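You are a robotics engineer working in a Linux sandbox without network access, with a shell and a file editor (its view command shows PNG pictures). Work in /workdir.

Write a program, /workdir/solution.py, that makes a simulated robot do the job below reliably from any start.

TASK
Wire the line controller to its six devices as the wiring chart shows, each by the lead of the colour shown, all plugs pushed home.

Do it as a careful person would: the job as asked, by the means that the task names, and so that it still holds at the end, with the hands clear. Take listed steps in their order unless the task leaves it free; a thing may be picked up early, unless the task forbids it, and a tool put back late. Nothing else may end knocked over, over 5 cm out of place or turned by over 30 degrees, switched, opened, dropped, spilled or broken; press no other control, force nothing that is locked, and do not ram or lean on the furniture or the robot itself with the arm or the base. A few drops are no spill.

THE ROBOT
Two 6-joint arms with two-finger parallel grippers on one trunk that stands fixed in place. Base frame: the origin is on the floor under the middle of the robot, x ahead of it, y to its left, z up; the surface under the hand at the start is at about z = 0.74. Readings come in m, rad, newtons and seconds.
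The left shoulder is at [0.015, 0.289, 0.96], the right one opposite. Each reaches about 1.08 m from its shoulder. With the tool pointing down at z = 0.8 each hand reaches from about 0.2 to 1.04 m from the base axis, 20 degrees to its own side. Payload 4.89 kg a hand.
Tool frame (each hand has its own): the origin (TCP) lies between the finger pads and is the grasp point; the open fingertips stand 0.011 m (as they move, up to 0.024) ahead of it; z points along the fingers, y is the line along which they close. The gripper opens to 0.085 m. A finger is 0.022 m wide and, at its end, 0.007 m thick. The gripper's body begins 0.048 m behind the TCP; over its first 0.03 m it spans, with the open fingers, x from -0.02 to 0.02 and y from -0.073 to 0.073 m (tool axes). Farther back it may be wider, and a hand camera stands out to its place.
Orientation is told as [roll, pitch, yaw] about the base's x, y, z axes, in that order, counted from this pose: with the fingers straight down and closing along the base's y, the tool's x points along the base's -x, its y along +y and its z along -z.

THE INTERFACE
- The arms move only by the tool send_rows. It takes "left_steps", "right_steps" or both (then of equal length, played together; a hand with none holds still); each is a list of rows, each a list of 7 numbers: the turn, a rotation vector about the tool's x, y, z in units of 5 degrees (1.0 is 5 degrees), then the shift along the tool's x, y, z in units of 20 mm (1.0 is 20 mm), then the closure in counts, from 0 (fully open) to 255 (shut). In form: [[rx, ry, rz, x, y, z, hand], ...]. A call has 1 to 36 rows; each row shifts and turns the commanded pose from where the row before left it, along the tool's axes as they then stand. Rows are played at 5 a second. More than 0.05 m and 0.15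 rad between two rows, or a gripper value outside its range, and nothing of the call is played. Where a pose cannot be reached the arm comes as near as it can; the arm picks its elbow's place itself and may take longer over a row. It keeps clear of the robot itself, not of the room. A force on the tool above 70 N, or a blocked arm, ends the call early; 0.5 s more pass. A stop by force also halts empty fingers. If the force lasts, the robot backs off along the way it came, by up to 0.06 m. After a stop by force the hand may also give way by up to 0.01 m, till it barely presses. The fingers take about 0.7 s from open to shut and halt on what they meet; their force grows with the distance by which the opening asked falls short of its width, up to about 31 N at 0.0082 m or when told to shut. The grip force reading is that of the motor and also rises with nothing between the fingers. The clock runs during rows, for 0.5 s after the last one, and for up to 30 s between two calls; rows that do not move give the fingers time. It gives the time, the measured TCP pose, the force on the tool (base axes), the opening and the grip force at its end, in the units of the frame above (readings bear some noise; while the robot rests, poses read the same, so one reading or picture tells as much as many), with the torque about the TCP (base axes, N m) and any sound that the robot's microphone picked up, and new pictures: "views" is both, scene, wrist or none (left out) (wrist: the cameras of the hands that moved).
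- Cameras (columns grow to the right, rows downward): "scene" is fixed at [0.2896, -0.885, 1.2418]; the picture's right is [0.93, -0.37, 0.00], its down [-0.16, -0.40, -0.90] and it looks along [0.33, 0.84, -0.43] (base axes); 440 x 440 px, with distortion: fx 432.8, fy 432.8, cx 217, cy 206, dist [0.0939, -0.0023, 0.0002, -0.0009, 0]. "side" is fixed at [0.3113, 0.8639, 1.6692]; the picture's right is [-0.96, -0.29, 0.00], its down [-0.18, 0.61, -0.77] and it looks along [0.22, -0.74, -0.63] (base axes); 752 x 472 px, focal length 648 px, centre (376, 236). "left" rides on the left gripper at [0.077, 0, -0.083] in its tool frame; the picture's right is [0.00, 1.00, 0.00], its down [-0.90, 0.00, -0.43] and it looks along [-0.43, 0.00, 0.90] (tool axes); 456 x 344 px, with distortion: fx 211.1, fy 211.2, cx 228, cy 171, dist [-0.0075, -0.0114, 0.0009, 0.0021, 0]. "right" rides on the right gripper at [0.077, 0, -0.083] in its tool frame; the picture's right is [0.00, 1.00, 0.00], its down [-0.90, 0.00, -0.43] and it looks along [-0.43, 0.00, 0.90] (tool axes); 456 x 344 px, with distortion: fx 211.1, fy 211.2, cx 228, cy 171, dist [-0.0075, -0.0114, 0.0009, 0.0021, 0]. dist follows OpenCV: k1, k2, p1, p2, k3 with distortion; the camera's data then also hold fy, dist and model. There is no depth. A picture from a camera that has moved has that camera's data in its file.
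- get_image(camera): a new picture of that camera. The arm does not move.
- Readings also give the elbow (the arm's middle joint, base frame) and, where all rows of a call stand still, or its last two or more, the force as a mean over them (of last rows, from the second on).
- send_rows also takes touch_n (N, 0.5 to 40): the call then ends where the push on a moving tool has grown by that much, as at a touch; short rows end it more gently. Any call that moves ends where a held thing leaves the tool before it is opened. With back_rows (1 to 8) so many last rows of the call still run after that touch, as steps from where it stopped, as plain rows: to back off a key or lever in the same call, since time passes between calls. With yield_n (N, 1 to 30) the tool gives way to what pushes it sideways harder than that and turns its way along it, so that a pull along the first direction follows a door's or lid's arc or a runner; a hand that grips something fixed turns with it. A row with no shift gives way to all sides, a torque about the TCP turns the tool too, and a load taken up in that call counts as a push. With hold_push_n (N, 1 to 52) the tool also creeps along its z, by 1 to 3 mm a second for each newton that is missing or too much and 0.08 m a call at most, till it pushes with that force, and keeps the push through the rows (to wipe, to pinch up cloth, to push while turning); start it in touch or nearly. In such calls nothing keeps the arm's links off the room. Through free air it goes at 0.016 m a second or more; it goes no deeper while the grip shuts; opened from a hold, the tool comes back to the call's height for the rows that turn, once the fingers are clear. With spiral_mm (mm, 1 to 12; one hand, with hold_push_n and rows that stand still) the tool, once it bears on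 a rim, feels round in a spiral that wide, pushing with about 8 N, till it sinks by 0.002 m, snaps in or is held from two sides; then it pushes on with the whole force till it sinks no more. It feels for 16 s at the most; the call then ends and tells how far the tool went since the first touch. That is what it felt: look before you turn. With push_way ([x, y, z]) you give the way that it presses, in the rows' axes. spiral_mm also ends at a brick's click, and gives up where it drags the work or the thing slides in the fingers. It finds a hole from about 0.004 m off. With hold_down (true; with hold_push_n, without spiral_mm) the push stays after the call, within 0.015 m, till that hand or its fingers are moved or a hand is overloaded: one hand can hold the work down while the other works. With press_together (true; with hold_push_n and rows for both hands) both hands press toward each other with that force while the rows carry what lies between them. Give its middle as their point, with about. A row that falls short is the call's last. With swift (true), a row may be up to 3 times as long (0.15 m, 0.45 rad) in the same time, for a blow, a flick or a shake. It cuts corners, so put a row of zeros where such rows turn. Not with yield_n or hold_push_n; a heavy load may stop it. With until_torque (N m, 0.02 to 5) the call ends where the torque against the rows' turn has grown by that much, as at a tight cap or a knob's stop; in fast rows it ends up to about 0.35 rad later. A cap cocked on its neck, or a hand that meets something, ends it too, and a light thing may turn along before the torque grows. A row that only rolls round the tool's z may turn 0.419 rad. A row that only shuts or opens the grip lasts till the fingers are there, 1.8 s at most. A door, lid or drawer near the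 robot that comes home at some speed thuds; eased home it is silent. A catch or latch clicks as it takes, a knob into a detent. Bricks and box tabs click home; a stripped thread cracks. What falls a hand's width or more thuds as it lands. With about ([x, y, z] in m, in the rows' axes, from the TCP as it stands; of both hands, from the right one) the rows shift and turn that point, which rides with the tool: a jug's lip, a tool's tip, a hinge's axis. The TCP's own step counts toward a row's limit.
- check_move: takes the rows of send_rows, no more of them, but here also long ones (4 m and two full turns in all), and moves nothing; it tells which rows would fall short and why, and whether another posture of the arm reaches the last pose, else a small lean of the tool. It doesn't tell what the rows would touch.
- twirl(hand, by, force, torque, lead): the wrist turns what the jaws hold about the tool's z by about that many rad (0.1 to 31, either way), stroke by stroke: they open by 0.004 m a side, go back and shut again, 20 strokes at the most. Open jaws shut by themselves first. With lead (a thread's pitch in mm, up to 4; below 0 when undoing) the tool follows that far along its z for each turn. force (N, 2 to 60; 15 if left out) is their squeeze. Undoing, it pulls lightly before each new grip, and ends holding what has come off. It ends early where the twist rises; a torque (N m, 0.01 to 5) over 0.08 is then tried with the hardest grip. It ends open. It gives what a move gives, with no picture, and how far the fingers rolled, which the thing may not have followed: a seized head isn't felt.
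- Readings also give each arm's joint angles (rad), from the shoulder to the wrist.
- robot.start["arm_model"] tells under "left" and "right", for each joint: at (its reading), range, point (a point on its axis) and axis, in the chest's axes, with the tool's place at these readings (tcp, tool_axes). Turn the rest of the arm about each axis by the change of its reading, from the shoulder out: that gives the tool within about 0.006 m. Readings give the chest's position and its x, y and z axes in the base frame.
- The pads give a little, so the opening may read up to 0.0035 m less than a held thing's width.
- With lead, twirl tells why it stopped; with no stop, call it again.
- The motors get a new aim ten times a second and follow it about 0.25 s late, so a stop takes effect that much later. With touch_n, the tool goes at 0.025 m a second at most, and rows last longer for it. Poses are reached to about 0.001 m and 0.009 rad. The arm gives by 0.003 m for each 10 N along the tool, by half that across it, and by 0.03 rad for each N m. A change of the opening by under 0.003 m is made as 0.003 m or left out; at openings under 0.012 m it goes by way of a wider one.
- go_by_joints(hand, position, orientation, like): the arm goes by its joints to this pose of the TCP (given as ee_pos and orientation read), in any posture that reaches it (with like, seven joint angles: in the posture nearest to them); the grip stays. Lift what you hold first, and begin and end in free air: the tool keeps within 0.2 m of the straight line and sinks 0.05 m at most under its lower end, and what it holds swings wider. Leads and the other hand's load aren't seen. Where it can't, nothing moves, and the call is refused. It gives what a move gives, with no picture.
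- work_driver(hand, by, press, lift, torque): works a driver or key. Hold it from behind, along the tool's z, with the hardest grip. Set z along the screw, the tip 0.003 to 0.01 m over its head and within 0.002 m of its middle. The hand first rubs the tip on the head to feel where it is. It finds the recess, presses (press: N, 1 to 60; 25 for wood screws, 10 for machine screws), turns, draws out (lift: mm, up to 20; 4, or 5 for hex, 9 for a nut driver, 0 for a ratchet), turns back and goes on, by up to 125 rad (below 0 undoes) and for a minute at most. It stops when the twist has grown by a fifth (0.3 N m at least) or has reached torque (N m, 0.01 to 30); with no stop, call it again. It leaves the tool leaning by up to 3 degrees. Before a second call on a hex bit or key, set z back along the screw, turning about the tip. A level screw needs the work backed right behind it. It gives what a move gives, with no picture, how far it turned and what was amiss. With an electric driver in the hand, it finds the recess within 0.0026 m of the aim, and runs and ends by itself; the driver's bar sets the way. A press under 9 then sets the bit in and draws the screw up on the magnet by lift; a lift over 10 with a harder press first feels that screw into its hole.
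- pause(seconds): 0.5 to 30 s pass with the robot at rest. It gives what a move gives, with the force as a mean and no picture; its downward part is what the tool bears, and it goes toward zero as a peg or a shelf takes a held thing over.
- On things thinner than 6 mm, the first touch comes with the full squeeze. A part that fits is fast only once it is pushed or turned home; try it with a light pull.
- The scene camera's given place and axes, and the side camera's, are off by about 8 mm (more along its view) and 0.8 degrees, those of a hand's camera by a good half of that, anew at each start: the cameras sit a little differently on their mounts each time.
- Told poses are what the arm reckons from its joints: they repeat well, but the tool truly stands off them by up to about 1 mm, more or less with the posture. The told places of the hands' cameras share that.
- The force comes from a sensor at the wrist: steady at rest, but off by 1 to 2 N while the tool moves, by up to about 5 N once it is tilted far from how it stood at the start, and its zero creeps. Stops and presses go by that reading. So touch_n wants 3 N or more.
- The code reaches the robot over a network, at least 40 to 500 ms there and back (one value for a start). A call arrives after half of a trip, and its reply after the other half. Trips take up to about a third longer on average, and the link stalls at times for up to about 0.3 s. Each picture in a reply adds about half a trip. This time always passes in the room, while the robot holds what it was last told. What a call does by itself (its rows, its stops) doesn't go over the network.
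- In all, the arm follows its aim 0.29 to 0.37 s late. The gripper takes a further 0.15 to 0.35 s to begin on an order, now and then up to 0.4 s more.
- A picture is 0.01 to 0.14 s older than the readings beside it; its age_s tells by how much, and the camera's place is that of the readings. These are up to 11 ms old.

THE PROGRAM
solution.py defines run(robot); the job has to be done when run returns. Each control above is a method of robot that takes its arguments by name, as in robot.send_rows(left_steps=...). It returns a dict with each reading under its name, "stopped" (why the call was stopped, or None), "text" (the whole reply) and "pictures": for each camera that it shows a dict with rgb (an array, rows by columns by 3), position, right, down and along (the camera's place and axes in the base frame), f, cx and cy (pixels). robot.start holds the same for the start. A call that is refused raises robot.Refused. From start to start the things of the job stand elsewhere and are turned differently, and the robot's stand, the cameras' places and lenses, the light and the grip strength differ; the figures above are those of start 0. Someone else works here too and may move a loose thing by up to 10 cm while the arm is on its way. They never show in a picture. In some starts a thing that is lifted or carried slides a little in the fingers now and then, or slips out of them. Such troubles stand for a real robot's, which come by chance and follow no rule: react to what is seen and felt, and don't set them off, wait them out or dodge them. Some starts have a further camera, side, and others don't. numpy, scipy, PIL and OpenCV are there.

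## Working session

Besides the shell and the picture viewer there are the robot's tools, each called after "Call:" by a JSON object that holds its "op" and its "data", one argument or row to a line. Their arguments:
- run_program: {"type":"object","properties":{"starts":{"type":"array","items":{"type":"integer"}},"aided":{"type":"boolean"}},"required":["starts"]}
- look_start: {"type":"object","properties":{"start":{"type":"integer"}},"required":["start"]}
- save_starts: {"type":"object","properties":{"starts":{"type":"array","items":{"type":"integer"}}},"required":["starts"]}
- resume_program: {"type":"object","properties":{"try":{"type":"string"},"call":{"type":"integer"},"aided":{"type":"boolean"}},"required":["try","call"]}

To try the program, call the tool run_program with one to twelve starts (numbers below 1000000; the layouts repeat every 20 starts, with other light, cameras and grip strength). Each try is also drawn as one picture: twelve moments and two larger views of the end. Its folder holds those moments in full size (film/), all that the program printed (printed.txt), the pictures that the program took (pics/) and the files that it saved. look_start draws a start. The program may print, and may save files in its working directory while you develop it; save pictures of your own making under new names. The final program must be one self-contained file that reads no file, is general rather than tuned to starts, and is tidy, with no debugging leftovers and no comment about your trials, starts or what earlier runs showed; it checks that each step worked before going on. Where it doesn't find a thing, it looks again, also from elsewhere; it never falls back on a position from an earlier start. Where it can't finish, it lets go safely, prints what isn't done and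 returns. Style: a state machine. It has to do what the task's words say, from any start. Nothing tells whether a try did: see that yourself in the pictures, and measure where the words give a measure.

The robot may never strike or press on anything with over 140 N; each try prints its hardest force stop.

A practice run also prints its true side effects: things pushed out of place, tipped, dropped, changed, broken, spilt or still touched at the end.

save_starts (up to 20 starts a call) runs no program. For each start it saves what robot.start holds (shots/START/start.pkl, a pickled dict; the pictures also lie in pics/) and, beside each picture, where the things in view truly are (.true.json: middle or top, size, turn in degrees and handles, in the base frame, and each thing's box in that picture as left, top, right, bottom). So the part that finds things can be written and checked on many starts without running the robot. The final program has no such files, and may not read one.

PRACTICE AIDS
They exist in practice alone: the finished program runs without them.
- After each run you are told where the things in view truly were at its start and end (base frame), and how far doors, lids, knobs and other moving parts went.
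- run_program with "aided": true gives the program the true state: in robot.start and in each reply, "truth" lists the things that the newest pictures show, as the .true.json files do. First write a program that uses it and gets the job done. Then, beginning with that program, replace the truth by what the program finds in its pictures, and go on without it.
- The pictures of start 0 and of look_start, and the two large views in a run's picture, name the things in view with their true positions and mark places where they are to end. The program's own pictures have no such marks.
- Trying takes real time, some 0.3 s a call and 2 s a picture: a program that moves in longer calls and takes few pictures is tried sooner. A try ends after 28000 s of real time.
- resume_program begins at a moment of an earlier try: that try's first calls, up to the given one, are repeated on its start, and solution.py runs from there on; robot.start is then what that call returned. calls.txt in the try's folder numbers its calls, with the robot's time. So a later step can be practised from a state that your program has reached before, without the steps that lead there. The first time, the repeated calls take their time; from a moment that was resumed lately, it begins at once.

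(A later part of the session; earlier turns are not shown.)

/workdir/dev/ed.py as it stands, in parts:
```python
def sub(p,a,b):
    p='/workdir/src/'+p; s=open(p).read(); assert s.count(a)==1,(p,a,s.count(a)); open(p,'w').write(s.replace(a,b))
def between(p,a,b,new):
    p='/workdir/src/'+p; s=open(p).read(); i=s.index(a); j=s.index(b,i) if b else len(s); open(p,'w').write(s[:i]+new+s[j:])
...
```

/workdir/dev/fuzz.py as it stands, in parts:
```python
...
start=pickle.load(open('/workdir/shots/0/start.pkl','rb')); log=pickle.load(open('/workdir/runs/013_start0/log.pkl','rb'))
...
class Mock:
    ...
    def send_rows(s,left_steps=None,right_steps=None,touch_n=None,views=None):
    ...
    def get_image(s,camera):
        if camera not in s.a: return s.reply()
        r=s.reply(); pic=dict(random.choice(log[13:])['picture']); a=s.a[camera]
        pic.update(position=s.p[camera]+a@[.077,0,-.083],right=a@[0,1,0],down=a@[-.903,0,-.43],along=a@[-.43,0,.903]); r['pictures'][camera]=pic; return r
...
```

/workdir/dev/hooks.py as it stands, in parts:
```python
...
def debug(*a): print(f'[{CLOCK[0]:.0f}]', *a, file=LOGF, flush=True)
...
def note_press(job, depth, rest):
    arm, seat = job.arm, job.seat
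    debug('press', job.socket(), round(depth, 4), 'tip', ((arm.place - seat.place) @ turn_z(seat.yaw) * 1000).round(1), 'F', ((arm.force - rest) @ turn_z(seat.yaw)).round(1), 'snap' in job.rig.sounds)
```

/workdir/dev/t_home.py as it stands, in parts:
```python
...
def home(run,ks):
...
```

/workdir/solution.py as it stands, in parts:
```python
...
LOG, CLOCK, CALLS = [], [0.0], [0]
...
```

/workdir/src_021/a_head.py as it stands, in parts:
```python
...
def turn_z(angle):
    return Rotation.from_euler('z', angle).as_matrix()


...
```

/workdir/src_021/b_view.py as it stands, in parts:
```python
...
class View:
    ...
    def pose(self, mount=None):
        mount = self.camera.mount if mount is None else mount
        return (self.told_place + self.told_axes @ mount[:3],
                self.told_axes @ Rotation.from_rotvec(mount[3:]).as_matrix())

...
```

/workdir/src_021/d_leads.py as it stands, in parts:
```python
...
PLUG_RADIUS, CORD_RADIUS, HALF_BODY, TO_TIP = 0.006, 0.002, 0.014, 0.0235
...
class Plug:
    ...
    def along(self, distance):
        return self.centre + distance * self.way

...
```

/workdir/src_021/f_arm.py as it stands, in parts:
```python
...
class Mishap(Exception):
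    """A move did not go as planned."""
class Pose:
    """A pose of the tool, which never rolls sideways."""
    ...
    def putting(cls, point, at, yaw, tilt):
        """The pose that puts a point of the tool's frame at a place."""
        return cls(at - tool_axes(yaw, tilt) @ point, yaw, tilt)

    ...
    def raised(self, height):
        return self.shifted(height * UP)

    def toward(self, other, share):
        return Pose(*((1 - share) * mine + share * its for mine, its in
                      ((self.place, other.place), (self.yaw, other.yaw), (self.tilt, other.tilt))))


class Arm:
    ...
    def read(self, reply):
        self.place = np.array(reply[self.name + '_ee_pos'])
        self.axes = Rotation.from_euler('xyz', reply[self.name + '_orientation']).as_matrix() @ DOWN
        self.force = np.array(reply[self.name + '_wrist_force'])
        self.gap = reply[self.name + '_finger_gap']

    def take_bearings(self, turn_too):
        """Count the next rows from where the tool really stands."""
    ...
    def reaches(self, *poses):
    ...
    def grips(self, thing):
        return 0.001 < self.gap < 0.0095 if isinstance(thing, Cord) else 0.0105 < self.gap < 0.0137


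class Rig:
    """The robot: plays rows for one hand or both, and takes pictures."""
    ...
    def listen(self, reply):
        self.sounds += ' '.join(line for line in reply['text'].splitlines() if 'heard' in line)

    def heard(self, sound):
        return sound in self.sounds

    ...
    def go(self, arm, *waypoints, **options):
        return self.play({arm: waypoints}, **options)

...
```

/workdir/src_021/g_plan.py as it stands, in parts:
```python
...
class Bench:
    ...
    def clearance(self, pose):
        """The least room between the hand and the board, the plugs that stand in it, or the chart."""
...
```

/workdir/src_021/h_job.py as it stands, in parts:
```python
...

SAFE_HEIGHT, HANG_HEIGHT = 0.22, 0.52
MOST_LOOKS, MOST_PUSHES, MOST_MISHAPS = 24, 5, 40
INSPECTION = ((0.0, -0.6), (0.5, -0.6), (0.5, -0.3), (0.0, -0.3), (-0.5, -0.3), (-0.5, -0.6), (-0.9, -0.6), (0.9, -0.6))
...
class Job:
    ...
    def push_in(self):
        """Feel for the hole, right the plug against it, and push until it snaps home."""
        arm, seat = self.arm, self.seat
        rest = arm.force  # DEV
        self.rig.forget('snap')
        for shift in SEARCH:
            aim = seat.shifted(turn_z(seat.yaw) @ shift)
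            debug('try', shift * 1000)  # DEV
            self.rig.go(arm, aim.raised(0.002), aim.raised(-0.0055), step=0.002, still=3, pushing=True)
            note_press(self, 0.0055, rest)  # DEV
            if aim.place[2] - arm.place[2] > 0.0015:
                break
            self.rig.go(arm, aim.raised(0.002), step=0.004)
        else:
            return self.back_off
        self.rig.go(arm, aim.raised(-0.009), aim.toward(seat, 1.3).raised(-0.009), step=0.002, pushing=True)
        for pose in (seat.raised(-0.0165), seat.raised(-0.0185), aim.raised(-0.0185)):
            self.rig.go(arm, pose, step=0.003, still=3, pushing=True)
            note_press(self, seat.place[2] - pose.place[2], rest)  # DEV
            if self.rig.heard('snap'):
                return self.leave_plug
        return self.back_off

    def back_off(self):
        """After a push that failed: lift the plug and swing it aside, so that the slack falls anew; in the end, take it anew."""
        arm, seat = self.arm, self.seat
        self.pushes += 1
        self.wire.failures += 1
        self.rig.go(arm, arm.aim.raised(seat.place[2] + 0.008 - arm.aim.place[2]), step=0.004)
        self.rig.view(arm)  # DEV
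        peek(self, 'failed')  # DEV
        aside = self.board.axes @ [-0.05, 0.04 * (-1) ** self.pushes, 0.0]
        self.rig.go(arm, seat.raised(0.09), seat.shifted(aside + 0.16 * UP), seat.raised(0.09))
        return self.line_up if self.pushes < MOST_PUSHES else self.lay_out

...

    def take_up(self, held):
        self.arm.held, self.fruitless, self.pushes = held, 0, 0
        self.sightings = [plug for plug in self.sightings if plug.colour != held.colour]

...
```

Call:
{"op": "resume_program", "data": {
  "try": "021_start114",
  "call": 340,
  "aided": true
}}

```text
start 114: the program ran to its end; ended at 691 s after 18 calls; force stops 0; side effects: wr blue lead is still touched; picture: runs/024_start114/film.png
truly, at the start (base frame, m): red lead middle [0.654, 0.347, 0.743]; red plug middle [0.582, 0.319, 0.746], turned -121.0 degrees; red plug middle [0.566, 0.292, 0.746], turned -121.0 degrees; white lead middle [0.844, -0.21, 0.743]; white plug middle [0.733, -0.186, 0.746], turned -94.0 degrees; white plug middle [0.73, -0.218, 0.746], turned -94.0 degrees; blue lead middle [0.672, 0.282, 0.747]; blue plug middle [0.571, 0.23, 0.746], turned -55.0 degrees; blue plug middle [0.59, 0.204, 0.746], turned -55.0 degrees; yellow lead middle [0.856, -0.331, 0.743]; yellow plug middle [0.746, -0.298, 0.746], turned -99.0 degrees; yellow plug middle [0.741, -0.329, 0.746], turned -99.0 degrees; purple lead middle [0.771, 0.276, 0.743]; purple plug middle [0.675, 0.337, 0.746], turned -115.0 degrees; purple plug middle [0.661, 0.308, 0.746], turned -115.0 degrees; orange lead middle [0.686, -0.12, 0.744]
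truly, at the end (base frame, m): red lead middle [0.795, 0.156, 0.795]; red plug middle [0.729, 0.091, 0.788], turned -125.0 degrees; red plug middle [0.849, 0.165, 0.802], turned -171.0 degrees; white lead middle [0.833, 0.204, 0.85]; white plug middle [0.849, 0.125, 0.802], turned 134.0 degrees; white plug middle [0.729, 0.198, 0.788], turned -135.0 degrees; blue lead middle [0.825, 0.017, 0.811]; blue plug middle [0.849, 0.085, 0.802], turned -42.0 degrees; blue plug middle [0.729, -0.014, 0.788], turned -153.0 degrees; yellow lead middle [0.819, 0.101, 0.824]; yellow plug middle [0.729, 0.145, 0.788], turned -101.0 degrees; yellow plug middle [0.849, 0.045, 0.802], turned 64.0 degrees; purple lead middle [0.771, 0.276, 0.743]; purple plug middle [0.672, 0.332, 0.746], turned -111.0 degrees; purple plug middle [0.661, 0.308, 0.746], turned -115.0 degrees; orange lead middle [0.686, -0.12, 0.744]
END 691 filled [0, 1, 2, 4, 6, 7, 8] looks [3, 3, 3, 3, 0, 0]
```

```bash
cd /workdir; grep " X " runs/024_start114/log.txt | sed 's/  */ /g' | cut -c1-220
```

```text
[0] X start cmd [ 0. 0. -18.5] at [ 0.2 0.4 -9.3] F [-1. 4.5 18.6] M [-399. -340. -339.] rot [-0.08 -0. 0. ] heard: snap [([0.849, 0.045, 0.804], 1)]
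[673] X twist cmd [ 0. 0. -16.5] at [ 0.7 0.4 -10.5] F [-1.3 4. 12.4] M [-362. -397. -328.] rot [0.12 0.4 0.03] heard: snap [([0.849, 0.045, 0.802], 1)]
[676] X twist cmd [ 0. 0. -16.5] at [ 0.5 0.6 -10.6] F [-0.7 3.5 12.2] M [-370. -326. -349.] rot [-0.2 0.06 -0.18] heard: snap [([0.849, 0.045, 0.802], 1)]
[678] X twist cmd [ 0. 0. -16.5] at [ 0.5 0.6 -10.7] F [-0.9 2.6 12.5] M [-355. -397. -311.] rot [-0.28 0.06 -0.09] heard: snap [([0.849, 0.045, 0.802], 1)]
[680] X eased cmd [ 0.8 0.8 -10.5] at [ 0.8 0.8 -10.5] F [-0.3 -1.8 3.3] M [-381. -467. -325.] rot [-0.36 0.46 -0.29] heard: snap [([0.849, 0.045, 0.802], 1)]
[682] X open cmd [ 1.6 1.5 -11.4] at [ 1.6 1.5 -11.4] F [ 0.2 0.2 -0.4] M [-338. -390. -324.] rot [-0.08 0.97 -0.17] heard: snap [([0.849, 0.045, 0.802], 1)]
[685] X shut cmd [ 1.6 1.5 -11.4] at [ 1.6 1.5 -11.4] F [0.6 0.6 0. ] M [-383. -307. -362.] rot [-0.08 0.92 -0.17] heard: snap [([0.849, 0.045, 0.802], 1)]
[687] X push cmd [ 1.6 1.5 -18.4] at [ 1. 0.8 -11.7] F [-0.2 2.9 9.9] M [-340. -395. -336.] rot [-0. 0.46 0.02] heard: snap [([0.849, 0.045, 0.802], 0)]
[691] X open cmd [ 0.9 -0.1 -11.6] at [ 0.9 -0.1 -11.6] F [ 0.3 0.6 -0.3] M [-383. -364. -351.] rot [0.28 0.8 0.08] heard: snap [([0.849, 0.045, 0.802], 0)]
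```

```bash
cd /workdir && python - <<'E'
exec(open('dev/ed.py').read())
sub('f_arm.py','''    def toward(self, other, share):''','''    def turned(self, point, angle):
        """The pose swung about the upright line through a point of the tool's frame."""
        return Pose.putting(point, self.place + self.axes @ point, self.yaw + angle, self.tilt)

    def toward(self, other, share):''')
sub('f_arm.py','0.0105 < self.gap < 0.0137','0.0098 < self.gap < 0.0137')
between(H,'''        for pose in (seat.raised(-0.0165)''','''    def back_off''','''        for pose in (seat.raised(-0.016), seat.raised(-0.0185), aim.raised(-0.0185)):
            self.wriggle(pose)
            note_press(self, seat.place[2] - pose.place[2], rest)  # DEV
            if self.rig.heard('snap'):
                self.wriggle(pose)
                debug('home', ((arm.place - seat.place) @ turn_z(seat.yaw) * 1000).round(1), ((arm.force - rest) @ turn_z(seat.yaw)).round(1))  # DEV
                return self.leave_plug
        return self.back_off

''')
sub(H,'''"""Feel for the hole, right the plug against it, and push until it snaps home."""''','''"""Feel for the hole, right the plug against it, push until it snaps, and press it home."""''')
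sub(H,'''    def take_up(self, held):''','''    def wriggle(self, pose):
        """Push on to a pose while twisting the plug to and fro, on the side with more room; a plain push may jam."""
        arm, tip = self.arm, self.arm.held.along(TO_TIP)
        twist = max((TWIST, -TWIST), key=lambda angle: (arm.reaches(pose.turned(tip, angle)),
                                                        self.bench.clearance(pose.turned(tip, angle))))
        strokes = [arm.aim.toward(pose, min(1, k / 3)).turned(tip, twist * (k % 2)) for k in range(1, 7)]
        self.rig.go(arm, *strokes, step=0.003, still=3, pushing=True)

    def take_up(self, held):''')
sub(H,'''SAFE_HEIGHT, HANG_HEIGHT = 0.22, 0.52
''','''SAFE_HEIGHT, HANG_HEIGHT, TWIST = 0.22, 0.52, 0.22
''')
E
cat > dev/x_drop.py <<'E'

import random
_play = Rig.play
DROP = dict(p=0.045, rng=None, n=0)
def _play2(self, moves, step=0.045, gentle=False, still=0, pushing=False, **options):
    if DROP['rng'] is None: DROP['rng'] = random.Random(int(self.robot.start['left_ee_pos'][0] * 1e4))
    rng = DROP['rng']
    arm = next(iter(moves))
    if len(moves) == 1 and arm.held and moves[arm] and step >= 0.03 and not pushing and not options and DROP['n'] < 4:
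        length = sum(np.linalg.norm(a.place - b.place) for a, b in zip([arm.aim, *moves[arm]], moves[arm]))
        if length > 0.08 and rng.random() < DROP['p'] * length / 0.3:
            rows = arm.rows(moves[arm], step, gentle)
            rows = rows[:min(30, rng.randint(1, len(rows)))]
            self.robot.send_rows(**{arm.name + '_steps': rows + [[0.0] * 6 + [150]] * 4})
            reply = self.robot.send_rows(**{arm.name + '_steps': [[0.0] * 6 + [arm.grip]] * 5})
            self.listen(reply)
            for a in self.arms: a.read(reply); a.take_bearings(True)
            DROP['n'] += 1
            debug('note FORCED DROP', arm.held.colour, arm.place, 'call', CALLS[0])
            self.robot.get_image(camera='scene')
            raise Mishap('forced drop')
    return _play(self, moves, step, gentle, still, pushing, **options)
Rig.play = _play2
E
cat dev/fuzz.py | head -70; python dev/fuzz.py 30 2>&1 | tail -8
```

```text
"fuzz the state machine with a mock robot; usage: fuzz.py [n]"
import sys,os,pickle,collections,random,subprocess,numpy as np
from scipy.spatial.transform import Rotation as R
os.chdir('/workdir/tmp'); src=open('/workdir/solution.py').read()
start=pickle.load(open('/workdir/shots/0/start.pkl','rb')); log=pickle.load(open('/workdir/runs/013_start0/log.pkl','rb'))
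DOWN=np.diag([-1.,1,-1]); seen=collections.Counter()
class Mock:
    class Refused(Exception): pass
    def __init__(s,bad):
        s.start=start; s.bad=bad; s.n=0; s.grip=dict(left=0,right=0); s.gap=dict(left=.085,right=.085)
        s.p={h:np.array(start[h+'_ee_pos']) for h in s.gap}; s.a={h:DOWN.copy() for h in s.gap}
    def reply(s,stopped=None,text=''):
        s.n+=1; assert s.n<6000
        r=dict(stopped=stopped,text=text,clock=s.n,pictures={})
        for h in s.gap: r.update({h+'_ee_pos':list(s.p[h]),h+'_orientation':list(R.from_matrix(s.a[h]@DOWN).as_euler('xyz')),h+'_wrist_force':[0,0,0],h+'_finger_gap':s.gap[h]})
        return r
    def send_rows(s,left_steps=None,right_steps=None,touch_n=None,views=None):
        text=''
        if random.random()<s.bad*.01: raise s.Refused('no')
        for h,rows in (('left',left_steps),('right',right_steps)):
            assert rows is None or 1<=len(rows)<=36
            for r in rows or []:
                assert np.linalg.norm(r[3:6])*.02<=.05 and np.radians(np.linalg.norm(r[:3])*5)<=.15 and isinstance(r[6],int),r
                s.p[h]=s.p[h]+s.a[h]@r[3:6]*.02; s.a[h]=s.a[h]@R.from_rotvec(np.array(r[:3])*5,degrees=True).as_matrix()
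                if r[6]!=s.grip[h]: s.grip[h]=r[6]; s.gap[h]=.085*(1-r[6]/255) if r[6]<255 else random.choice([0,.003,.016]) if random.random()<s.bad else .0122
                low=min((s.p[h]+s.a[h]@[x,0,.024])[2] for x in(-.011,.011))
                if touch_n and (low<.7405 or random.random()<s.bad*.03): return s.reply('as much as was asked')
                if s.grip[h]==255 and s.a[h][2,0]<-.6 and (s.p[h]+s.a[h]@[.011,0,.024])[2]<.79 and random.random()>s.bad and s.n%3: text='heard: snap'
            if rows and s.n>30 and random.random()<s.bad*.04:
                if s.grip[h]==255: s.gap[h]=0.
                return s.reply('blocked')
        return s.reply(None,text+('\nheard: pop' if random.random()<s.bad*.02 else ''))
    def get_image(s,camera):
        if camera not in s.a: return s.reply()
        r=s.reply(); pic=dict(random.choice(log[13:])['picture']); a=s.a[camera]
        pic.update(position=s.p[camera]+a@[.077,0,-.083],right=a@[0,1,0],down=a@[-.903,0,-.43],along=a@[-.43,0,.903]); r['pictures'][camera]=pic; return r
for k in range(int(sys.argv[1]) if len(sys.argv)>1 else 4):
    random.seed(k); g={'__name__':'sol'}; exec(compile(src,'solution.py','exec'),g); bad=[0,.15,.3,.5][k%4]
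    B=g['Frame'](*log[20]['board']); Plug=g['Plug']; u=random.uniform; fit=g['fit_lying_plug']; cords=g['lying_cords']
    def plugs(view,bench,board,colours,area):
        c=board.to_base([(area[0]+area[1])/2,(area[2]+area[3])/2,.006])
        return [Plug(col,c+[u(-.03,.03),u(-.03,.03),0],g['heading'](u(2.5,3.7)),u(.7,1)) for col in colours if random.random()>bad]
    def fit2(*a):
        p,pitch=fit(*a); p.score=u(.9-bad,1); return p,pitch
    g.update(spot_board=lambda v:B,calibrate=lambda v,b:B,balance_colours=lambda v,b:0,locate_chart=lambda v,b:g['Frame'](*B.to_base([.2,0,0]),B.yaw),
        read_chart=lambda *a:list(zip('red white blue yellow purple orange'.split(),(2,0,4,1,5,3))),lying_plugs=plugs,fit_lying_plug=fit2,
        lying_cords=lambda v,be,b,c,a:cords(v,be,b,c,a)[:0]+[g['Cord'](c,p.centre+[.05,0,0],p.way,p.score) for p in plugs(v,be,b,[c],a)])
    for name in ('slide_in_fingers','stands_in'):
        if name in g: g[name]=(lambda f,name:lambda *a:(f(*a),None if random.random()<bad/2 else u(-.006*bad*2,.002) if name[1]=='l' else True)[1])(g[name],name)
    note=g.get('note_state')
    if note: g['note_state']=lambda job,state:seen.update([state.__name__])
    import io,contextlib; out=io.StringIO()
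    with contextlib.redirect_stdout(out): m=Mock(bad); g['run'](m)
    print(k,bad,m.n,[l[:90] for l in out.getvalue().splitlines() if not l.startswith(('chart','mishap'))][-4:])
print(dict(seen))
23 0.5 1 []
24 0 1 []
25 0.15 1 []
26 0.3 1 []
27 0.5 1 []
28 0 1 []
29 0.15 1 []
{}
```

```bash
cd /workdir && python dev/build.py dev && timeout 550 python dev/fuzz.py 4 2>&1 | tail -8 | cut -c1-300; python dev/build.py peek +dev/x_drop.py
```

```text
1457 lines
0 0 739 ['12 of 12 plugs are home', 'END 739 filled [0, 1, 2, 3, 4, 5, 6, 7, 8, 9, 10, 11] looks [4, 2, 7, 12, 3, 6]']
1 0.15 948 ['12 of 12 plugs are home', 'END 948 filled [0, 1, 2, 3, 4, 5, 6, 7, 8, 9, 10, 11] looks [4, 11, 9, 6, 9, 8]']
2 0.3 1823 ['not done: the orange lead is not in its device', 'not done: the orange lead is not in its port', '8 of 12 plugs are home', 'END 1823 filled [0, 1, 2, 4, 5, 6, 8, 10] looks [16, 24, 17, 24, 9, 24]']
3 0.5 1378 ['not done: the orange lead is not in its device', 'not done: the orange lead is not in its port', '0 of 12 plugs are home', 'END 1378 filled [] looks [24, 24, 24, 24, 24, 24]']
{'find_board': 4, 'measure_board': 4, 'study_chart': 4, 'plan_work': 4, 'next_plug': 361, 'find_plug': 336, 'take_cord': 33, 'give_way': 90, 'take_plug': 193, 'lay_out': 78, 'carry_to_device': 22, 'line_up': 40, 'sweep': 38, 'push_in': 37, 'leave_plug': 35, 'carry_to_port': 18, 'inspect': 20, 'finis
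1480 lines
```

Call:
{"op": "run_program", "data": {
  "starts": [136,137,134,139,132,122,124,129],
  "aided": true
}}

```text
start 136: the program ran to its end; ended at 203 s after 117 calls; force stops 0; side effects: none; picture: runs/025_start136/film.png
truly, at the start (base frame, m): red lead middle [0.627, 0.382, 0.743]; red plug middle [0.514, 0.399, 0.746], turned -90.0 degrees; red plug middle [0.513, 0.367, 0.746], turned -90.0 degrees; white lead middle [0.661, -0.175, 0.743]; white plug middle [0.547, -0.172, 0.746], turned -58.0 degrees; white plug middle [0.563, -0.199, 0.746], turned -58.0 degrees; blue lead middle [0.592, 0.229, 0.743]; blue plug middle [0.52, 0.195, 0.746], turned -108.0 degrees; blue plug middle [0.511, 0.165, 0.746], turned -108.0 degrees; yellow lead middle [0.806, -0.338, 0.743]; yellow plug middle [0.718, -0.266, 0.746], turned -121.0 degrees; yellow plug middle [0.701, -0.293, 0.746], turned -121.0 degrees; purple lead middle [0.644, 0.328, 0.743]; purple plug middle [0.529, 0.335, 0.746], turned -86.0 degrees; purple plug middle [0.532, 0.303, 0.746], turned -86.0 degrees; orange lead middle [0.627, -0.105, 0.744]
truly, at the end (base frame, m): red lead middle [0.627, 0.382, 0.743]; red plug middle [0.514, 0.399, 0.746], turned -90.0 degrees; red plug middle [0.513, 0.367, 0.746], turned -90.0 degrees; white lead middle [0.575, -0.226, 0.743]; white plug middle [0.38, -0.236, 0.746], turned -71.0 degrees; white plug middle [0.76, -0.19, 0.746], turned 137.0 degrees; blue lead middle [0.579, 0.026, 0.752]; blue plug middle [0.522, 0.065, 0.751], turned -101.0 degrees; blue plug middle [0.633, -0.119, 0.747], turned -120.0 degrees; yellow lead middle [0.806, -0.338, 0.743]; yellow plug middle [0.718, -0.266, 0.746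], turned -121.0 degrees; yellow plug middle [0.701, -0.293, 0.746], turned -121.0 degrees; purple lead middle [0.644, 0.328, 0.743]; purple plug middle [0.529, 0.335, 0.746], turned -86.0 degrees; purple plug middle [0.532, 0.303, 0.746], turned -86.0 degrees; orange lead middle [0.627, -0.105, 0.744]
chart: port 1 red to device 3, port 2 white to device 1, port 3 blue to device 5, port 4 yellow to device 2, port 5 purple to device 6, port 6 orange to device 4
mishap: the left hand fell short
mishap: the left hand fell short
mishap: the left hand fell short
mishap: the left hand fell short
mishap: the left hand fell short
mishap: the left hand fell short
mishap: the left hand fell short
mishap: the left hand fell short
mishap: the left hand fell short
mishap: the left hand fell short
mishap: the left hand fell short
mishap: the left hand fell short
mishap: the left hand fell short
mishap: the left hand fell short
mishap: the left hand fell short
mishap: the left hand fell short
mishap: the left hand fell short
mishap: the left hand fell short
mishap: the left hand fell short
mishap: the left hand fell short
mishap: the left hand fell short
mishap: the left hand fell short
mishap: the left hand fell short
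mishap: the left hand fell short
mishap: the left hand fell short
mishap: the left hand fell short
mishap: the left hand fell short
mishap: the left hand fell short
mishap: the left hand fell short
mishap: the left hand fell short
mishap: the left hand fell short
mishap: the left hand fell short
mishap: the left hand fell short
mishap: the left hand fell short
mishap: the left hand fell short
mishap: the left hand fell short
mishap: the left hand fell short
mishap: the left hand fell short
mishap: the left hand fell short
mishap: the left hand fell short
mishap: the left hand fell short
giving up: the hands could not move freely
not done: the red lead is not in its device
not done: the red lead is not in its port
not done: the white lead is not in its device
not done: the white lead is not in its port
not done: the blue lead is not in its device
not done: the blue lead is not in its port
not done: the yellow lead is not in its device
not done: the yellow lead is not in its port
not done: the purple lead is not in its device
not done: the purple lead is not in its port
not done: the orange lead is not in its device
not done: the orange lead is not in its port
0 of 12 plugs are home
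END 203 filled [] looks [0, 1, 1, 0, 0, 0]

start 137: the program ran to its end; ended at 1728 s after 832 calls; force stops 0; side effects: none; picture: runs/025_start137/film.png
truly, at the start (base frame, m): red lead middle [0.899, 0.283, 0.743]; red plug middle [0.788, 0.31, 0.746], turned -95.0 degrees; red plug middle [0.785, 0.278, 0.746], turned -95.0 degrees; white lead middle [0.848, -0.305, 0.743]; white plug middle [0.737, -0.281, 0.746], turned -94.0 degrees; white plug middle [0.734, -0.313, 0.746], turned -94.0 degrees; blue lead middle [0.686, 0.099, 0.763]; blue plug middle [0.583, 0.095, 0.746], turned -85.0 degrees; blue plug middle [0.585, 0.064, 0.746], turned -87.0 degrees; yellow lead middle [0.88, -0.423, 0.743]; yellow plug middle [0.775, -0.379, 0.746], turned -105.0 degrees; yellow plug middle [0.766, -0.41, 0.746], turned -105.0 degrees; purple lead middle [0.698, 0.205, 0.743]; purple plug middle [0.584, 0.196, 0.746], turned -78.0 degrees; purple plug middle [0.591, 0.165, 0.746], turned -78.0 degrees; orange lead middle [0.649, -0.198, 0.744]
truly, at the end (base frame, m): red lead middle [0.846, 0.001, 0.814]; red plug middle [0.849, 0.065, 0.802], turned -99.0 degrees; red plug middle [0.729, -0.008, 0.788], turned -65.0 degrees; white lead middle [0.825, 0.104, 0.825]; white plug middle [0.849, 0.025, 0.802], turned -46.0 degrees; white plug middle [0.729, 0.097, 0.788], turned -61.0 degrees; blue lead middle [0.832, -0.08, 0.81]; blue plug middle [0.729, -0.114, 0.788], turned -59.0 degrees; blue plug middle [0.849, -0.015, 0.802], turned 45.0 degrees; yellow lead middle [0.816, 0.032, 0.832]; yellow plug middle [0.849, -0.055, 0.802], turned -167.0 degrees; yellow plug middle [0.73, 0.044, 0.788], turned -83.0 degrees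; purple lead middle [0.838, -0.142, 0.814]; purple plug middle [0.729, -0.167, 0.789], turned -102.0 degrees; purple plug middle [0.849, -0.095, 0.802], turned 43.0 degrees; orange lead middle [0.702, -0.09, 0.797]
chart: port 1 red to device 3, port 2 white to device 1, port 3 blue to device 5, port 4 yellow to device 2, port 5 purple to device 6, port 6 orange to device 4
mishap: forced drop
mishap: forced drop
mishap: forced drop
mishap: forced drop
not done: the orange lead is not in its device
not done: the orange lead is not in its port
10 of 12 plugs are home
END 1728 filled [0, 1, 2, 4, 5, 6, 7, 8, 9, 10] looks [4, 2, 5, 3, 3, 24]

start 134: the program ran to its end; ended at 1583 s after 814 calls; force stops 0; side effects: none; picture: runs/025_start134/film.png
truly, at the start (base frame, m): red lead middle [0.654, 0.347, 0.743]; red plug middle [0.582, 0.319, 0.746], turned -121.0 degrees; red plug middle [0.566, 0.292, 0.746], turned -121.0 degrees; white lead middle [0.844, -0.21, 0.743]; white plug middle [0.733, -0.186, 0.746], turned -94.0 degrees; white plug middle [0.73, -0.218, 0.746], turned -94.0 degrees; blue lead middle [0.672, 0.282, 0.747]; blue plug middle [0.571, 0.23, 0.746], turned -55.0 degrees; blue plug middle [0.59, 0.204, 0.746], turned -55.0 degrees; yellow lead middle [0.856, -0.331, 0.743]; yellow plug middle [0.746, -0.298, 0.746], turned -99.0 degrees; yellow plug middle [0.741, -0.329, 0.746], turned -99.0 degrees; purple lead middle [0.771, 0.276, 0.743]; purple plug middle [0.675, 0.337, 0.746], turned -115.0 degrees; purple plug middle [0.661, 0.308, 0.746], turned -115.0 degrees; orange lead middle [0.686, -0.12, 0.744]
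truly, at the end (base frame, m): red lead middle [0.815, 0.138, 0.811]; red plug middle [0.729, 0.091, 0.788], turned -118.0 degrees; red plug middle [0.849, 0.165, 0.802], turned -171.0 degrees; white lead middle [0.826, 0.203, 0.832]; white plug middle [0.849, 0.125, 0.802], turned -167.0 degrees; white plug middle [0.729, 0.198, 0.788], turned -134.0 degrees; blue lead middle [0.813, 0.029, 0.816]; blue plug middle [0.729, -0.014, 0.789], turned -96.0 degrees; blue plug middle [0.849, 0.085, 0.802], turned -119.0 degrees; yellow lead middle [0.816, 0.137, 0.828]; yellow plug middle [0.849, 0.045, 0.802], turned -9.0 degrees; yellow plug middle [0.729, 0.144, 0.788], turned -65.0 degrees; purple lead middle [0.818, -0.045, 0.816]; purple plug middle [0.849, 0.005, 0.802], turned -26.0 degrees; purple plug middle [0.729, -0.067, 0.788], turned 83.0 degrees; orange lead middle [0.831, 0.045, 0.841]
chart: port 1 red to device 3, port 2 white to device 1, port 3 blue to device 5, port 4 yellow to device 2, port 5 purple to device 6, port 6 orange to device 4
mishap: forced drop
mishap: forced drop
mishap: forced drop
mishap: forced drop
12 of 12 plugs are home
END 1582 filled [0, 1, 2, 3, 4, 5, 6, 7, 8, 9, 10, 11] looks [2, 3, 12, 3, 3, 4]

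start 139: the program ran to its end; ended at 1361 s after 621 calls; force stops 0; side effects: none; picture: runs/025_start139/film.png
truly, at the start (base frame, m): red lead middle [0.69, 0.327, 0.743]; red plug middle [0.61, 0.41, 0.746], turned -128.0 degrees; red plug middle [0.591, 0.385, 0.746], turned -128.0 degrees; white lead middle [0.525, -0.154, 0.743]; white plug middle [0.441, -0.084, 0.746], turned -82.0 degrees; white plug middle [0.445, -0.116, 0.746], turned -82.0 degrees; blue lead middle [0.538, 0.198, 0.755]; blue plug middle [0.427, 0.202, 0.746], turned -85.0 degrees; blue plug middle [0.429, 0.171, 0.746], turned -85.0 degrees; yellow lead middle [0.597, -0.337, 0.743]; yellow plug middle [0.503, -0.271, 0.746], turned -118.0 degrees; yellow plug middle [0.489, -0.299, 0.746], turned -118.0 degrees; purple lead middle [0.554, 0.253, 0.748]; purple plug middle [0.452, 0.294, 0.746], turned -114.0 degrees; purple plug middle [0.439, 0.265, 0.746], turned -114.0 degrees; orange lead middle [0.693, -0.161, 0.743]
truly, at the end (base frame, m): red lead middle [0.654, 0.172, 0.8]; red plug middle [0.579, 0.092, 0.788], turned -116.0 degrees; red plug middle [0.699, 0.165, 0.802], turned -11.0 degrees; white lead middle [0.682, 0.186, 0.81]; white plug middle [0.579, 0.198, 0.788], turned -134.0 degrees; white plug middle [0.699, 0.125, 0.802], turned -9.0 degrees; blue lead middle [0.652, 0.086, 0.824]; blue plug middle [0.699, 0.086, 0.803], turned 43.0 degrees; blue plug middle [0.58, -0.014, 0.788], turned 8.0 degrees; yellow lead middle [0.68, 0.135, 0.831]; yellow plug middle [0.699, 0.045, 0.802], turned -63.0 degrees; yellow plug middle [0.579, 0.145, 0.788], turned -81.0 degrees; purple lead middle [0.644, 0.023, 0.827]; purple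 plug middle [0.58, -0.067, 0.788], turned 6.0 degrees; purple plug middle [0.699, 0.005, 0.802], turned 61.0 degrees; orange lead middle [0.65, 0.048, 0.842]
chart: port 1 red to device 3, port 2 white to device 1, port 3 blue to device 5, port 4 yellow to device 2, port 5 purple to device 6, port 6 orange to device 4
mishap: forced drop
mishap: forced drop
mishap: forced drop
12 of 12 plugs are home
END 1361 filled [0, 1, 2, 3, 4, 5, 6, 7, 8, 9, 10, 11] looks [2, 5, 7, 2, 3, 2]

start 132: the program ran to its end; ended at 1609 s after 840 calls; force stops 0; side effects: none; picture: runs/025_start132/film.png
truly, at the start (base frame, m): red lead middle [0.822, 0.39, 0.743]; red plug middle [0.712, 0.358, 0.746], turned -66.0 degrees; red plug middle [0.725, 0.329, 0.746], turned -66.0 degrees; white lead middle [0.667, -0.258, 0.743]; white plug middle [0.553, -0.244, 0.746], turned -89.0 degrees; white plug middle [0.554, -0.276, 0.746], turned -89.0 degrees; blue lead middle [0.612, 0.051, 0.776]; blue plug middle [0.543, 0.132, 0.746], turned -125.0 degrees; blue plug middle [0.525, 0.106, 0.746], turned -125.0 degrees; yellow lead middle [0.807, -0.295, 0.743]; yellow plug middle [0.696, -0.322, 0.746], turned -68.0 degrees; yellow plug middle [0.708, -0.352, 0.746], turned -68.0 degrees; purple lead middle [0.718, 0.218, 0.743]; purple plug middle [0.605, 0.235, 0.746], turned -90.0 degrees; purple plug middle [0.605, 0.203, 0.746], turned -90.0 degrees; orange lead middle [0.631, -0.156, 0.744]
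truly, at the end (base frame, m): red lead middle [0.732, 0.136, 0.83]; red plug middle [0.799, 0.115, 0.802], turned 153.0 degrees; red plug middle [0.679, 0.042, 0.788], turned -131.0 degrees; white lead middle [0.779, 0.124, 0.828]; white plug middle [0.679, 0.148, 0.788], turned -58.0 degrees; white plug middle [0.799, 0.075, 0.802], turned 152.0 degrees; blue lead middle [0.765, -0.049, 0.812]; blue plug middle [0.799, 0.035, 0.802], turned -80.0 degrees; blue plug middle [0.679, -0.065, 0.789], turned -167.0 degrees; yellow lead middle [0.662, 0.173, 0.794]; yellow plug middle [0.693, 0.095, 0.797], turned -20.0 degrees; yellow plug middle [0.583, 0.104, 0.746], turned -164.0 degrees; purple lead middle [0.777, -0.061, 0.814]; purple plug middle [0.679, -0.117, 0.788], turned -98.0 degrees; purple plug middle [0.799, -0.044, 0.802], turned 99.0 degrees; orange lead middle [0.762, -0.014, 0.828]
chart: port 1 red to device 3, port 2 white to device 1, port 3 blue to device 5, port 4 yellow to device 2, port 5 purple to device 6, port 6 orange to device 4
mishap: forced drop
mishap: forced drop
mishap: forced drop
not done: the yellow lead is not in its device
not done: the yellow lead is not in its port
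10 of 12 plugs are home
END 1609 filled [0, 2, 3, 4, 5, 6, 7, 8, 10, 11] looks [2, 2, 3, 24, 3, 12]

start 122: the program ran to its end; ended at 1572 s after 911 calls; force stops 0; side effects: none; picture: runs/025_start122/film.png
truly, at the start (base frame, m): red lead middle [0.528, 0.233, 0.743]; red plug middle [0.416, 0.207, 0.746], turned -69.0 degrees; red plug middle [0.428, 0.177, 0.746], turned -69.0 degrees; white lead middle [0.531, -0.234, 0.764]; white plug middle [0.424, -0.239, 0.746], turned -82.0 degrees; white plug middle [0.429, -0.271, 0.746], turned -82.0 degrees; blue lead middle [0.545, 0.044, 0.775]; blue plug middle [0.445, 0.074, 0.746], turned -95.0 degrees; blue plug middle [0.443, 0.043, 0.746], turned -95.0 degrees; yellow lead middle [0.726, -0.404, 0.743]; yellow plug middle [0.616, -0.436, 0.746], turned -66.0 degrees; yellow plug middle [0.629, -0.465, 0.746], turned -66.0 degrees; purple lead middle [0.622, 0.122, 0.743]; purple plug middle [0.512, 0.154, 0.746], turned -99.0 degrees; purple plug middle [0.508, 0.123, 0.746], turned -99.0 degrees; orange lead middle [0.694, -0.293, 0.743]
truly, at the end (base frame, m): red lead middle [0.639, 0.03, 0.817]; red plug middle [0.699, 0.015, 0.802], turned 171.0 degrees; red plug middle [0.579, -0.058, 0.788], turned -116.0 degrees; white lead middle [0.665, 0.053, 0.829]; white plug middle [0.699, -0.025, 0.802], turned -152.0 degrees; white plug middle [0.579, 0.048, 0.788], turned -100.0 degrees; blue lead middle [0.679, -0.133, 0.811]; blue plug middle [0.579, -0.164, 0.788], turned -95.0 degrees; blue plug middle [0.699, -0.065, 0.802], turned 62.0 degrees; yellow lead middle [0.665, -0.013, 0.843]; yellow plug middle [0.699, -0.105, 0.802], turned -61.0 degrees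; yellow plug middle [0.579, -0.006, 0.788], turned -82.0 degrees; purple lead middle [0.503, -0.206, 0.783]; purple plug middle [0.375, -0.212, 0.746], turned 71.0 degrees; purple plug middle [0.579, -0.217, 0.788], turned -47.0 degrees; orange lead middle [0.66, -0.097, 0.84]
chart: port 1 red to device 3, port 2 white to device 1, port 3 blue to device 5, port 4 yellow to device 2, port 5 purple to device 6, port 6 orange to device 4
mishap: forced drop
mishap: forced drop
mishap: forced drop
mishap: forced drop
not done: the purple lead is not in its port
11 of 12 plugs are home
END 1572 filled [0, 1, 2, 3, 4, 5, 6, 7, 8, 9, 11] looks [2, 3, 4, 2, 24, 2]

start 124: the program ran to its end; ended at 1157 s after 623 calls; force stops 0; side effects: none; picture: runs/025_start124/film.png
truly, at the start (base frame, m): red lead middle [0.551, 0.165, 0.743]; red plug middle [0.46, 0.157, 0.746], turned -118.0 degrees; red plug middle [0.445, 0.129, 0.746], turned -118.0 degrees; white lead middle [0.758, -0.324, 0.743]; white plug middle [0.644, -0.331, 0.746], turned -79.0 degrees; white plug middle [0.65, -0.363, 0.746], turned -79.0 degrees; blue lead middle [0.57, 0.074, 0.766]; blue plug middle [0.473, 0.026, 0.746], turned -51.0 degrees; blue plug middle [0.493, 0.001, 0.746], turned -51.0 degrees; yellow lead middle [0.788, -0.422, 0.743]; yellow plug middle [0.677, -0.398, 0.746], turned -94.0 degrees; yellow plug middle [0.674, -0.43, 0.746], turned -94.0 degrees; purple lead middle [0.643, 0.114, 0.743]; purple plug middle [0.53, 0.133, 0.746], turned -92.0 degrees; purple plug middle [0.529, 0.102, 0.746], turned -92.0 degrees; orange lead middle [0.568, -0.283, 0.744]
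truly, at the end (base frame, m): red lead middle [0.678, 0.01, 0.803]; red plug middle [0.749, 0.015, 0.802], turned 24.0 degrees; red plug middle [0.629, -0.058, 0.788], turned 156.0 degrees; white lead middle [0.725, 0.051, 0.816]; white plug middle [0.749, -0.025, 0.802], turned -138.0 degrees; white plug middle [0.629, 0.048, 0.788], turned -57.0 degrees; blue lead middle [0.668, -0.11, 0.815]; blue plug middle [0.749, -0.065, 0.802], turned -134.0 degrees; blue plug middle [0.629, -0.164, 0.788], turned -115.0 degrees; yellow lead middle [0.72, -0.016, 0.836]; yellow plug middle [0.749, -0.105, 0.802], turned -64.0 degrees; purple lead middle [0.738, -0.166, 0.81]; purple plug middle [0.629, -0.217, 0.788], turned -47.0 degrees; purple plug middle [0.749, -0.145, 0.802], turned -152.0 degrees; orange lead middle [0.707, -0.105, 0.847]; orange plug middle [0.63, -0.111, 0.788], turned -64.0 degrees
chart: port 1 red to device 3, port 2 white to device 1, port 3 blue to device 5, port 4 yellow to device 2, port 5 purple to device 6, port 6 orange to device 4
mishap: forced drop
mishap: forced drop
mishap: forced drop
12 of 12 plugs are home
END 1157 filled [0, 1, 2, 3, 4, 5, 6, 7, 8, 9, 10, 11] looks [4, 3, 5, 2, 3, 5]

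start 129: the program ran to its end; ended at 1581 s after 722 calls; force stops 0; side effects: none; picture: runs/025_start129/film.png
truly, at the start (base frame, m): red lead middle [0.534, 0.297, 0.744]; red plug middle [0.427, 0.258, 0.746], turned -60.0 degrees; red plug middle [0.442, 0.23, 0.746], turned -60.0 degrees; white lead middle [0.626, -0.249, 0.743]; white plug middle [0.513, -0.233, 0.746], turned -90.0 degrees; white plug middle [0.513, -0.265, 0.746], turned -90.0 degrees; blue lead middle [0.591, 0.144, 0.761]; blue plug middle [0.488, 0.156, 0.746], turned -91.0 degrees; blue plug middle [0.487, 0.125, 0.746], turned -92.0 degrees; yellow lead middle [0.771, -0.422, 0.743]; yellow plug middle [0.666, -0.378, 0.746], turned -105.0 degrees; yellow plug middle [0.658, -0.409, 0.746], turned -105.0 degrees; purple lead middle [0.668, 0.366, 0.743]; purple plug middle [0.56, 0.327, 0.746], turned -62.0 degrees; purple plug middle [0.575, 0.299, 0.746], turned -62.0 degrees; orange lead middle [0.544, -0.143, 0.744]
truly, at the end (base frame, m): red lead middle [0.744, 0.091, 0.819]; red plug middle [0.629, 0.042, 0.788], turned -134.0 degrees; red plug middle [0.749, 0.115, 0.802], turned -26.0 degrees; white lead middle [0.721, 0.155, 0.833]; white plug middle [0.749, 0.075, 0.802], turned -80.0 degrees; white plug middle [0.629, 0.147, 0.788], turned -65.0 degrees; blue lead middle [0.735, -0.02, 0.813]; blue plug middle [0.629, -0.064, 0.788], turned -79.0 degrees; blue plug middle [0.749, 0.035, 0.802], turned 80.0 degrees; yellow lead middle [0.686, 0.051, 0.829]; yellow plug middle [0.749, -0.005, 0.803], turned 117.0 degrees; yellow plug middle [0.629, 0.094, 0.788], turned -172.0 degrees; purple lead middle [0.726, -0.061, 0.811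]; purple plug middle [0.629, -0.117, 0.788], turned -102.0 degrees; purple plug middle [0.749, -0.045, 0.802], turned 115.0 degrees; orange lead middle [0.65, -0.068, 0.816]
chart: port 1 red to device 3, port 2 white to device 1, port 3 blue to device 5, port 4 yellow to device 2, port 5 purple to device 6, port 6 orange to device 4
mishap: forced drop
mishap: forced drop
12 of 12 plugs are home
END 1581 filled [0, 1, 2, 3, 4, 5, 6, 7, 8, 9, 10, 11] looks [2, 2, 3, 5, 2, 7]
```

```bash
cd /workdir; cp -r src src_025; awk '/== plan_work/{f=1} f{print}' runs/025_start136/log.txt | sed 's/  */ /g' | cut -c1-330 | head -75
```

```text
[52] == plan_work None right call 27
 #28 56.1 l [0.7164 0.3358 0.9852] y0 t9 e[-0.9 1.2 -0.9] F[-0.3 0.2 0.4] g0.0851 
 #28 56.1 r [ 0.7177 -0.205 0.9871] y0 t9 e[0.3 0.4 1. ] F[-0.9 -0.1 0.4] g0.0851 
[56] view 29
[56] view 30
 #31 59.8 l [0.5172 0.3346 0.9868] y0 t9 e[-0.1 0. 0.7] F[0.2 0.1 0.4] g0.0851 
 #31 59.8 r [ 0.517 -0.2057 0.9856] y0 t9 e[-0.4 -0.3 -0.5] F[-0.3 -0.3 0.3] g0.0851 
[60] view 32
[60] view 33
[60] scan [('yellow', [0.701, -0.294], 0.97), ('orange', [0.532, -0.056], 0.97), ('orange', [0.545, -0.026], 0.96), ('red', [0.513, 0.399], 0.96), ('white', [0.562, -0.2], 0.96), ('white', [0.545, -0.173], 0.95), ('yellow', [0.718, -0.266], 0.95), ('red', [0.513, 0.367], 0.94), ('blue', [0.51, 0.163], 0.94), ('blue', [0.52, 0.19
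[60] park ['white', 'blue']
[60] == next_plug None right call 33
[60] == find_plug white right call 33
 #34 63.5 l [0.3607 0.5998 1.0796] y0 t0 e[ 0.7 -0.2 -0.4] F[-0.1 -0.4 0.2] g0.0851 
 #35 66.2 r [ 0.6076 -0.173 0.8902] y31 t11 e[-0.3 0.2 0.3] F[-0.5 -0.1 0.8] g0.0851 
[66] view 36
[66] option [('Plug', 0.0, -0.5), ('Plug', 0.0, -0.5), ('Cord', 0.0, -0.05), ('Cord', 0.0, -0.04)]
[66] == take_plug white right call 36
 #37 68.6 r [ 0.6217 -0.3022 0.8845] y30 t0 e[ 0.6 0.1 -0.1] F[0. 0.2 0. ] g0.0199 
[69] view 38
 #39 71.5 r [ 0.5457 -0.1723 0.834 ] y30 t0 e[-0.2 0.2 -0.6] F[ 0.7 -0.1 0.5] g0.0199 
[72] view 40
[72] second look [2. 0.8] 1.4 0.97 p -7 2
 #41 73.3 r [ 0.5482 -0.172 0.7831] y31 t0 e[ 0.3 -0.3 0.5] F[-0.3 0.2 0.4] g0.0199 
 #42 76.5 r [ 0.5483 -0.1719 0.7642] y31 t0 e[ 0.4 -0.2 5.6] F[0.3 0.2 1.1] g0.0199 stopped in row 13 (right hand): the force on the tool change 
[76] touch at -0.4
 #43 77.6 r [ 0.5483 -0.1719 0.7642] y31 t0 e[ 0. 0. -0.5] F[-0.3 0. 0.9] g0.0199 
 #44 80.0 r [ 0.5483 -0.172 0.7644] y31 t0 e[ 0. -0.1 0.2] F[-0.2 -0.2 1.2] g0.0115 
[80] held [0.0002 0. 0.0182] [ 1. -0. 0.] 0.0115
 #45 81.5 r [ 0.5482 -0.1721 0.7948] y31 t0 e[-0.1 -0.1 0.4] F[-0.3 -0.3 -0.7] g0.0115 
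[82] view 46
[82] == lay_out white right call 46
[82] lay at [ 0.3792 -0.2354 0.7466] 180 0.0
 #47 85.9 r [ 0.5481 -0.172 1.2793] y31 t0 e[-0.1 0.1 -0.7] F[-0.7 0.9 -1.2] g0.0115 
 #48 89.1 r [ 0.7795 -0.2356 1.2506] y-0 t-22 e[ 0.3 -0.2 0.6] F[ 0.4 1.7 -0.3] g0.0115 
[89] peek aloft 49
 #50 95.4 r [ 0.3792 -0.2355 0.7829] y-0 t0 e[-0.2 -0.1 0.9] F[0.8 0.2 0.4] g0.0115 
 #51 98.5 r [ 0.379 -0.2357 0.7644] y-0 t0 e[-0.4 -0.3 5.6] F[0.6 0.6 0.8] g0.0115 stopped in row 12 (right hand): the force on the tool change 
 #52 99.7 r [ 0.379 -0.2356 0.7653] y-0 t0 e[ 0. 0.1 -0.1] F[0.2 0.6 0.2] g0.0115 
 #53 101.8 r [ 0.379 -0.2356 0.7653] y-0 t0 e[0. 0. 0.] F[0. 0.6 0.2] g0.0206 
 #54 103.3 r [ 0.3786 -0.2363 0.8797] y-0 t0 e[-0.4 -0.7 -0.3] F[-0.2 0.3 0. ] g0.0206 
[103] peek laid 55
[103] == next_plug white right call 55
[103] == find_plug blue right call 55
 #56 106.8 r [ 0.3606 -0.5995 1.0798] y0 t0 e[ 0.6 0.5 -0.2] F[ 0. 0.2 -0.5] g0.0206 
 #57 110.9 l [0.5611 0.1497 0.8886] y-15 t11 e[ 0. 0.3 -0.6] F[-0.6 -0.4 0.6] g0.0851 
[111] view 58
[111] option [('Plug', 0.0, -0.5), ('Plug', 0.0, -0.49), ('Cord', 0.0, 0.19), ('Cord', 0.0, 0.36)]
[111] == take_plug blue left call 58
 #59 113.7 l [0.5666 0.3371 0.8842] y-19 t0 e[-0.3 -0.1 0.3] F[ 0. -0.4 0. ] g0.0199 
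[114] view 60
 #61 116.4 l [0.5194 0.1949 0.8339] y-19 t0 e[ 0.2 -0.1 0. ] F[-0.1 -0.2 0.3] g0.0199 
[116] view 62
[116] second look [ 1.2 -0.6] 0.0 0.97 p -5 2
 #63 118.2 l [0.5206 0.1943 0.7815] y-19 t0 e[ 0.2 -0.1 -0.4] F[0.4 0. 0.3] g0.0199 
 #64 121.2 l [0.5205 0.194 0.7642] y-19 t0 e[ 0.1 -0.4 6.3] F[0.2 0. 1.2] g0.0199 stopped in row 11 (left hand): the force on the tool changed 
[121] touch at 0.3
 #65 122.3 l [0.5205 0.194 0.7642] y-19 t0 e[ 0. 0. -0.5] F[0.2 0. 0.9] g0.0199 
 #66 124.7 l [0.5205 0.194 0.7645] y-19 t0 e[0. 0. 0.3] F[ 0. -0.2 0.6] g0.0119 
[125] held [0.0002 0. 0.0183] [ 1. -0. 0.] 0.0119
 #67 126.2 l [0.5205 0.1942 0.7945] y-19 t0 e[0. 0.2 0. ] F[-0.3 -0.1 -0.4] g0.0119 
[126] view 68
[126] == lay_out blue left call 68
[126] lay at [ 0.4592 -0.3754 0.7466] -150 0.14
 #69 130.6 l [0.5199 0.1942 1.2794] y-19 t0 e[-0.6 0. -0.6] F[-0.2 0. -0.2] g0.0115 
 #70 135.3 l [ 0.8062 -0.1756 1.2504] y-39 t-45 e[ 0.6 -0.2 0.4] F[-0.3 0. -0.3] g0.0115 
[135] peek aloft 71
 #72 139.2 l [ 0.6251 -0.2831 1.0264] y30 t0 e[165.7 92.2 244.4] F[ 0.3 -0.1 0.3] g0.0119 
[139] == recover blue left call 72
 #73 140.5 l [ 0.624 -0.2818 1.033 ] y9 t-14 e[ -1.1 1.3 -23.4] F[ 0.1 0. -0.1] g0.0119 
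[140] == recover blue left call 73
 #74 141.8 l [ 0.6233 -0.2811 1.0405] y9 t-14 e[ -0.7 0.7 -22.5] F[ 0.1 -0.5 -0.1] g0.0119 
[142] == recover blue left call 74
 #75 143.0 l [ 0.6226 -0.2797 1.0429] y9 t-14 e[ -0.7 1.4 -27.6] F[ 0. -0.7 -0.5] g0.0119 
[143] == recover blue left call 75
```

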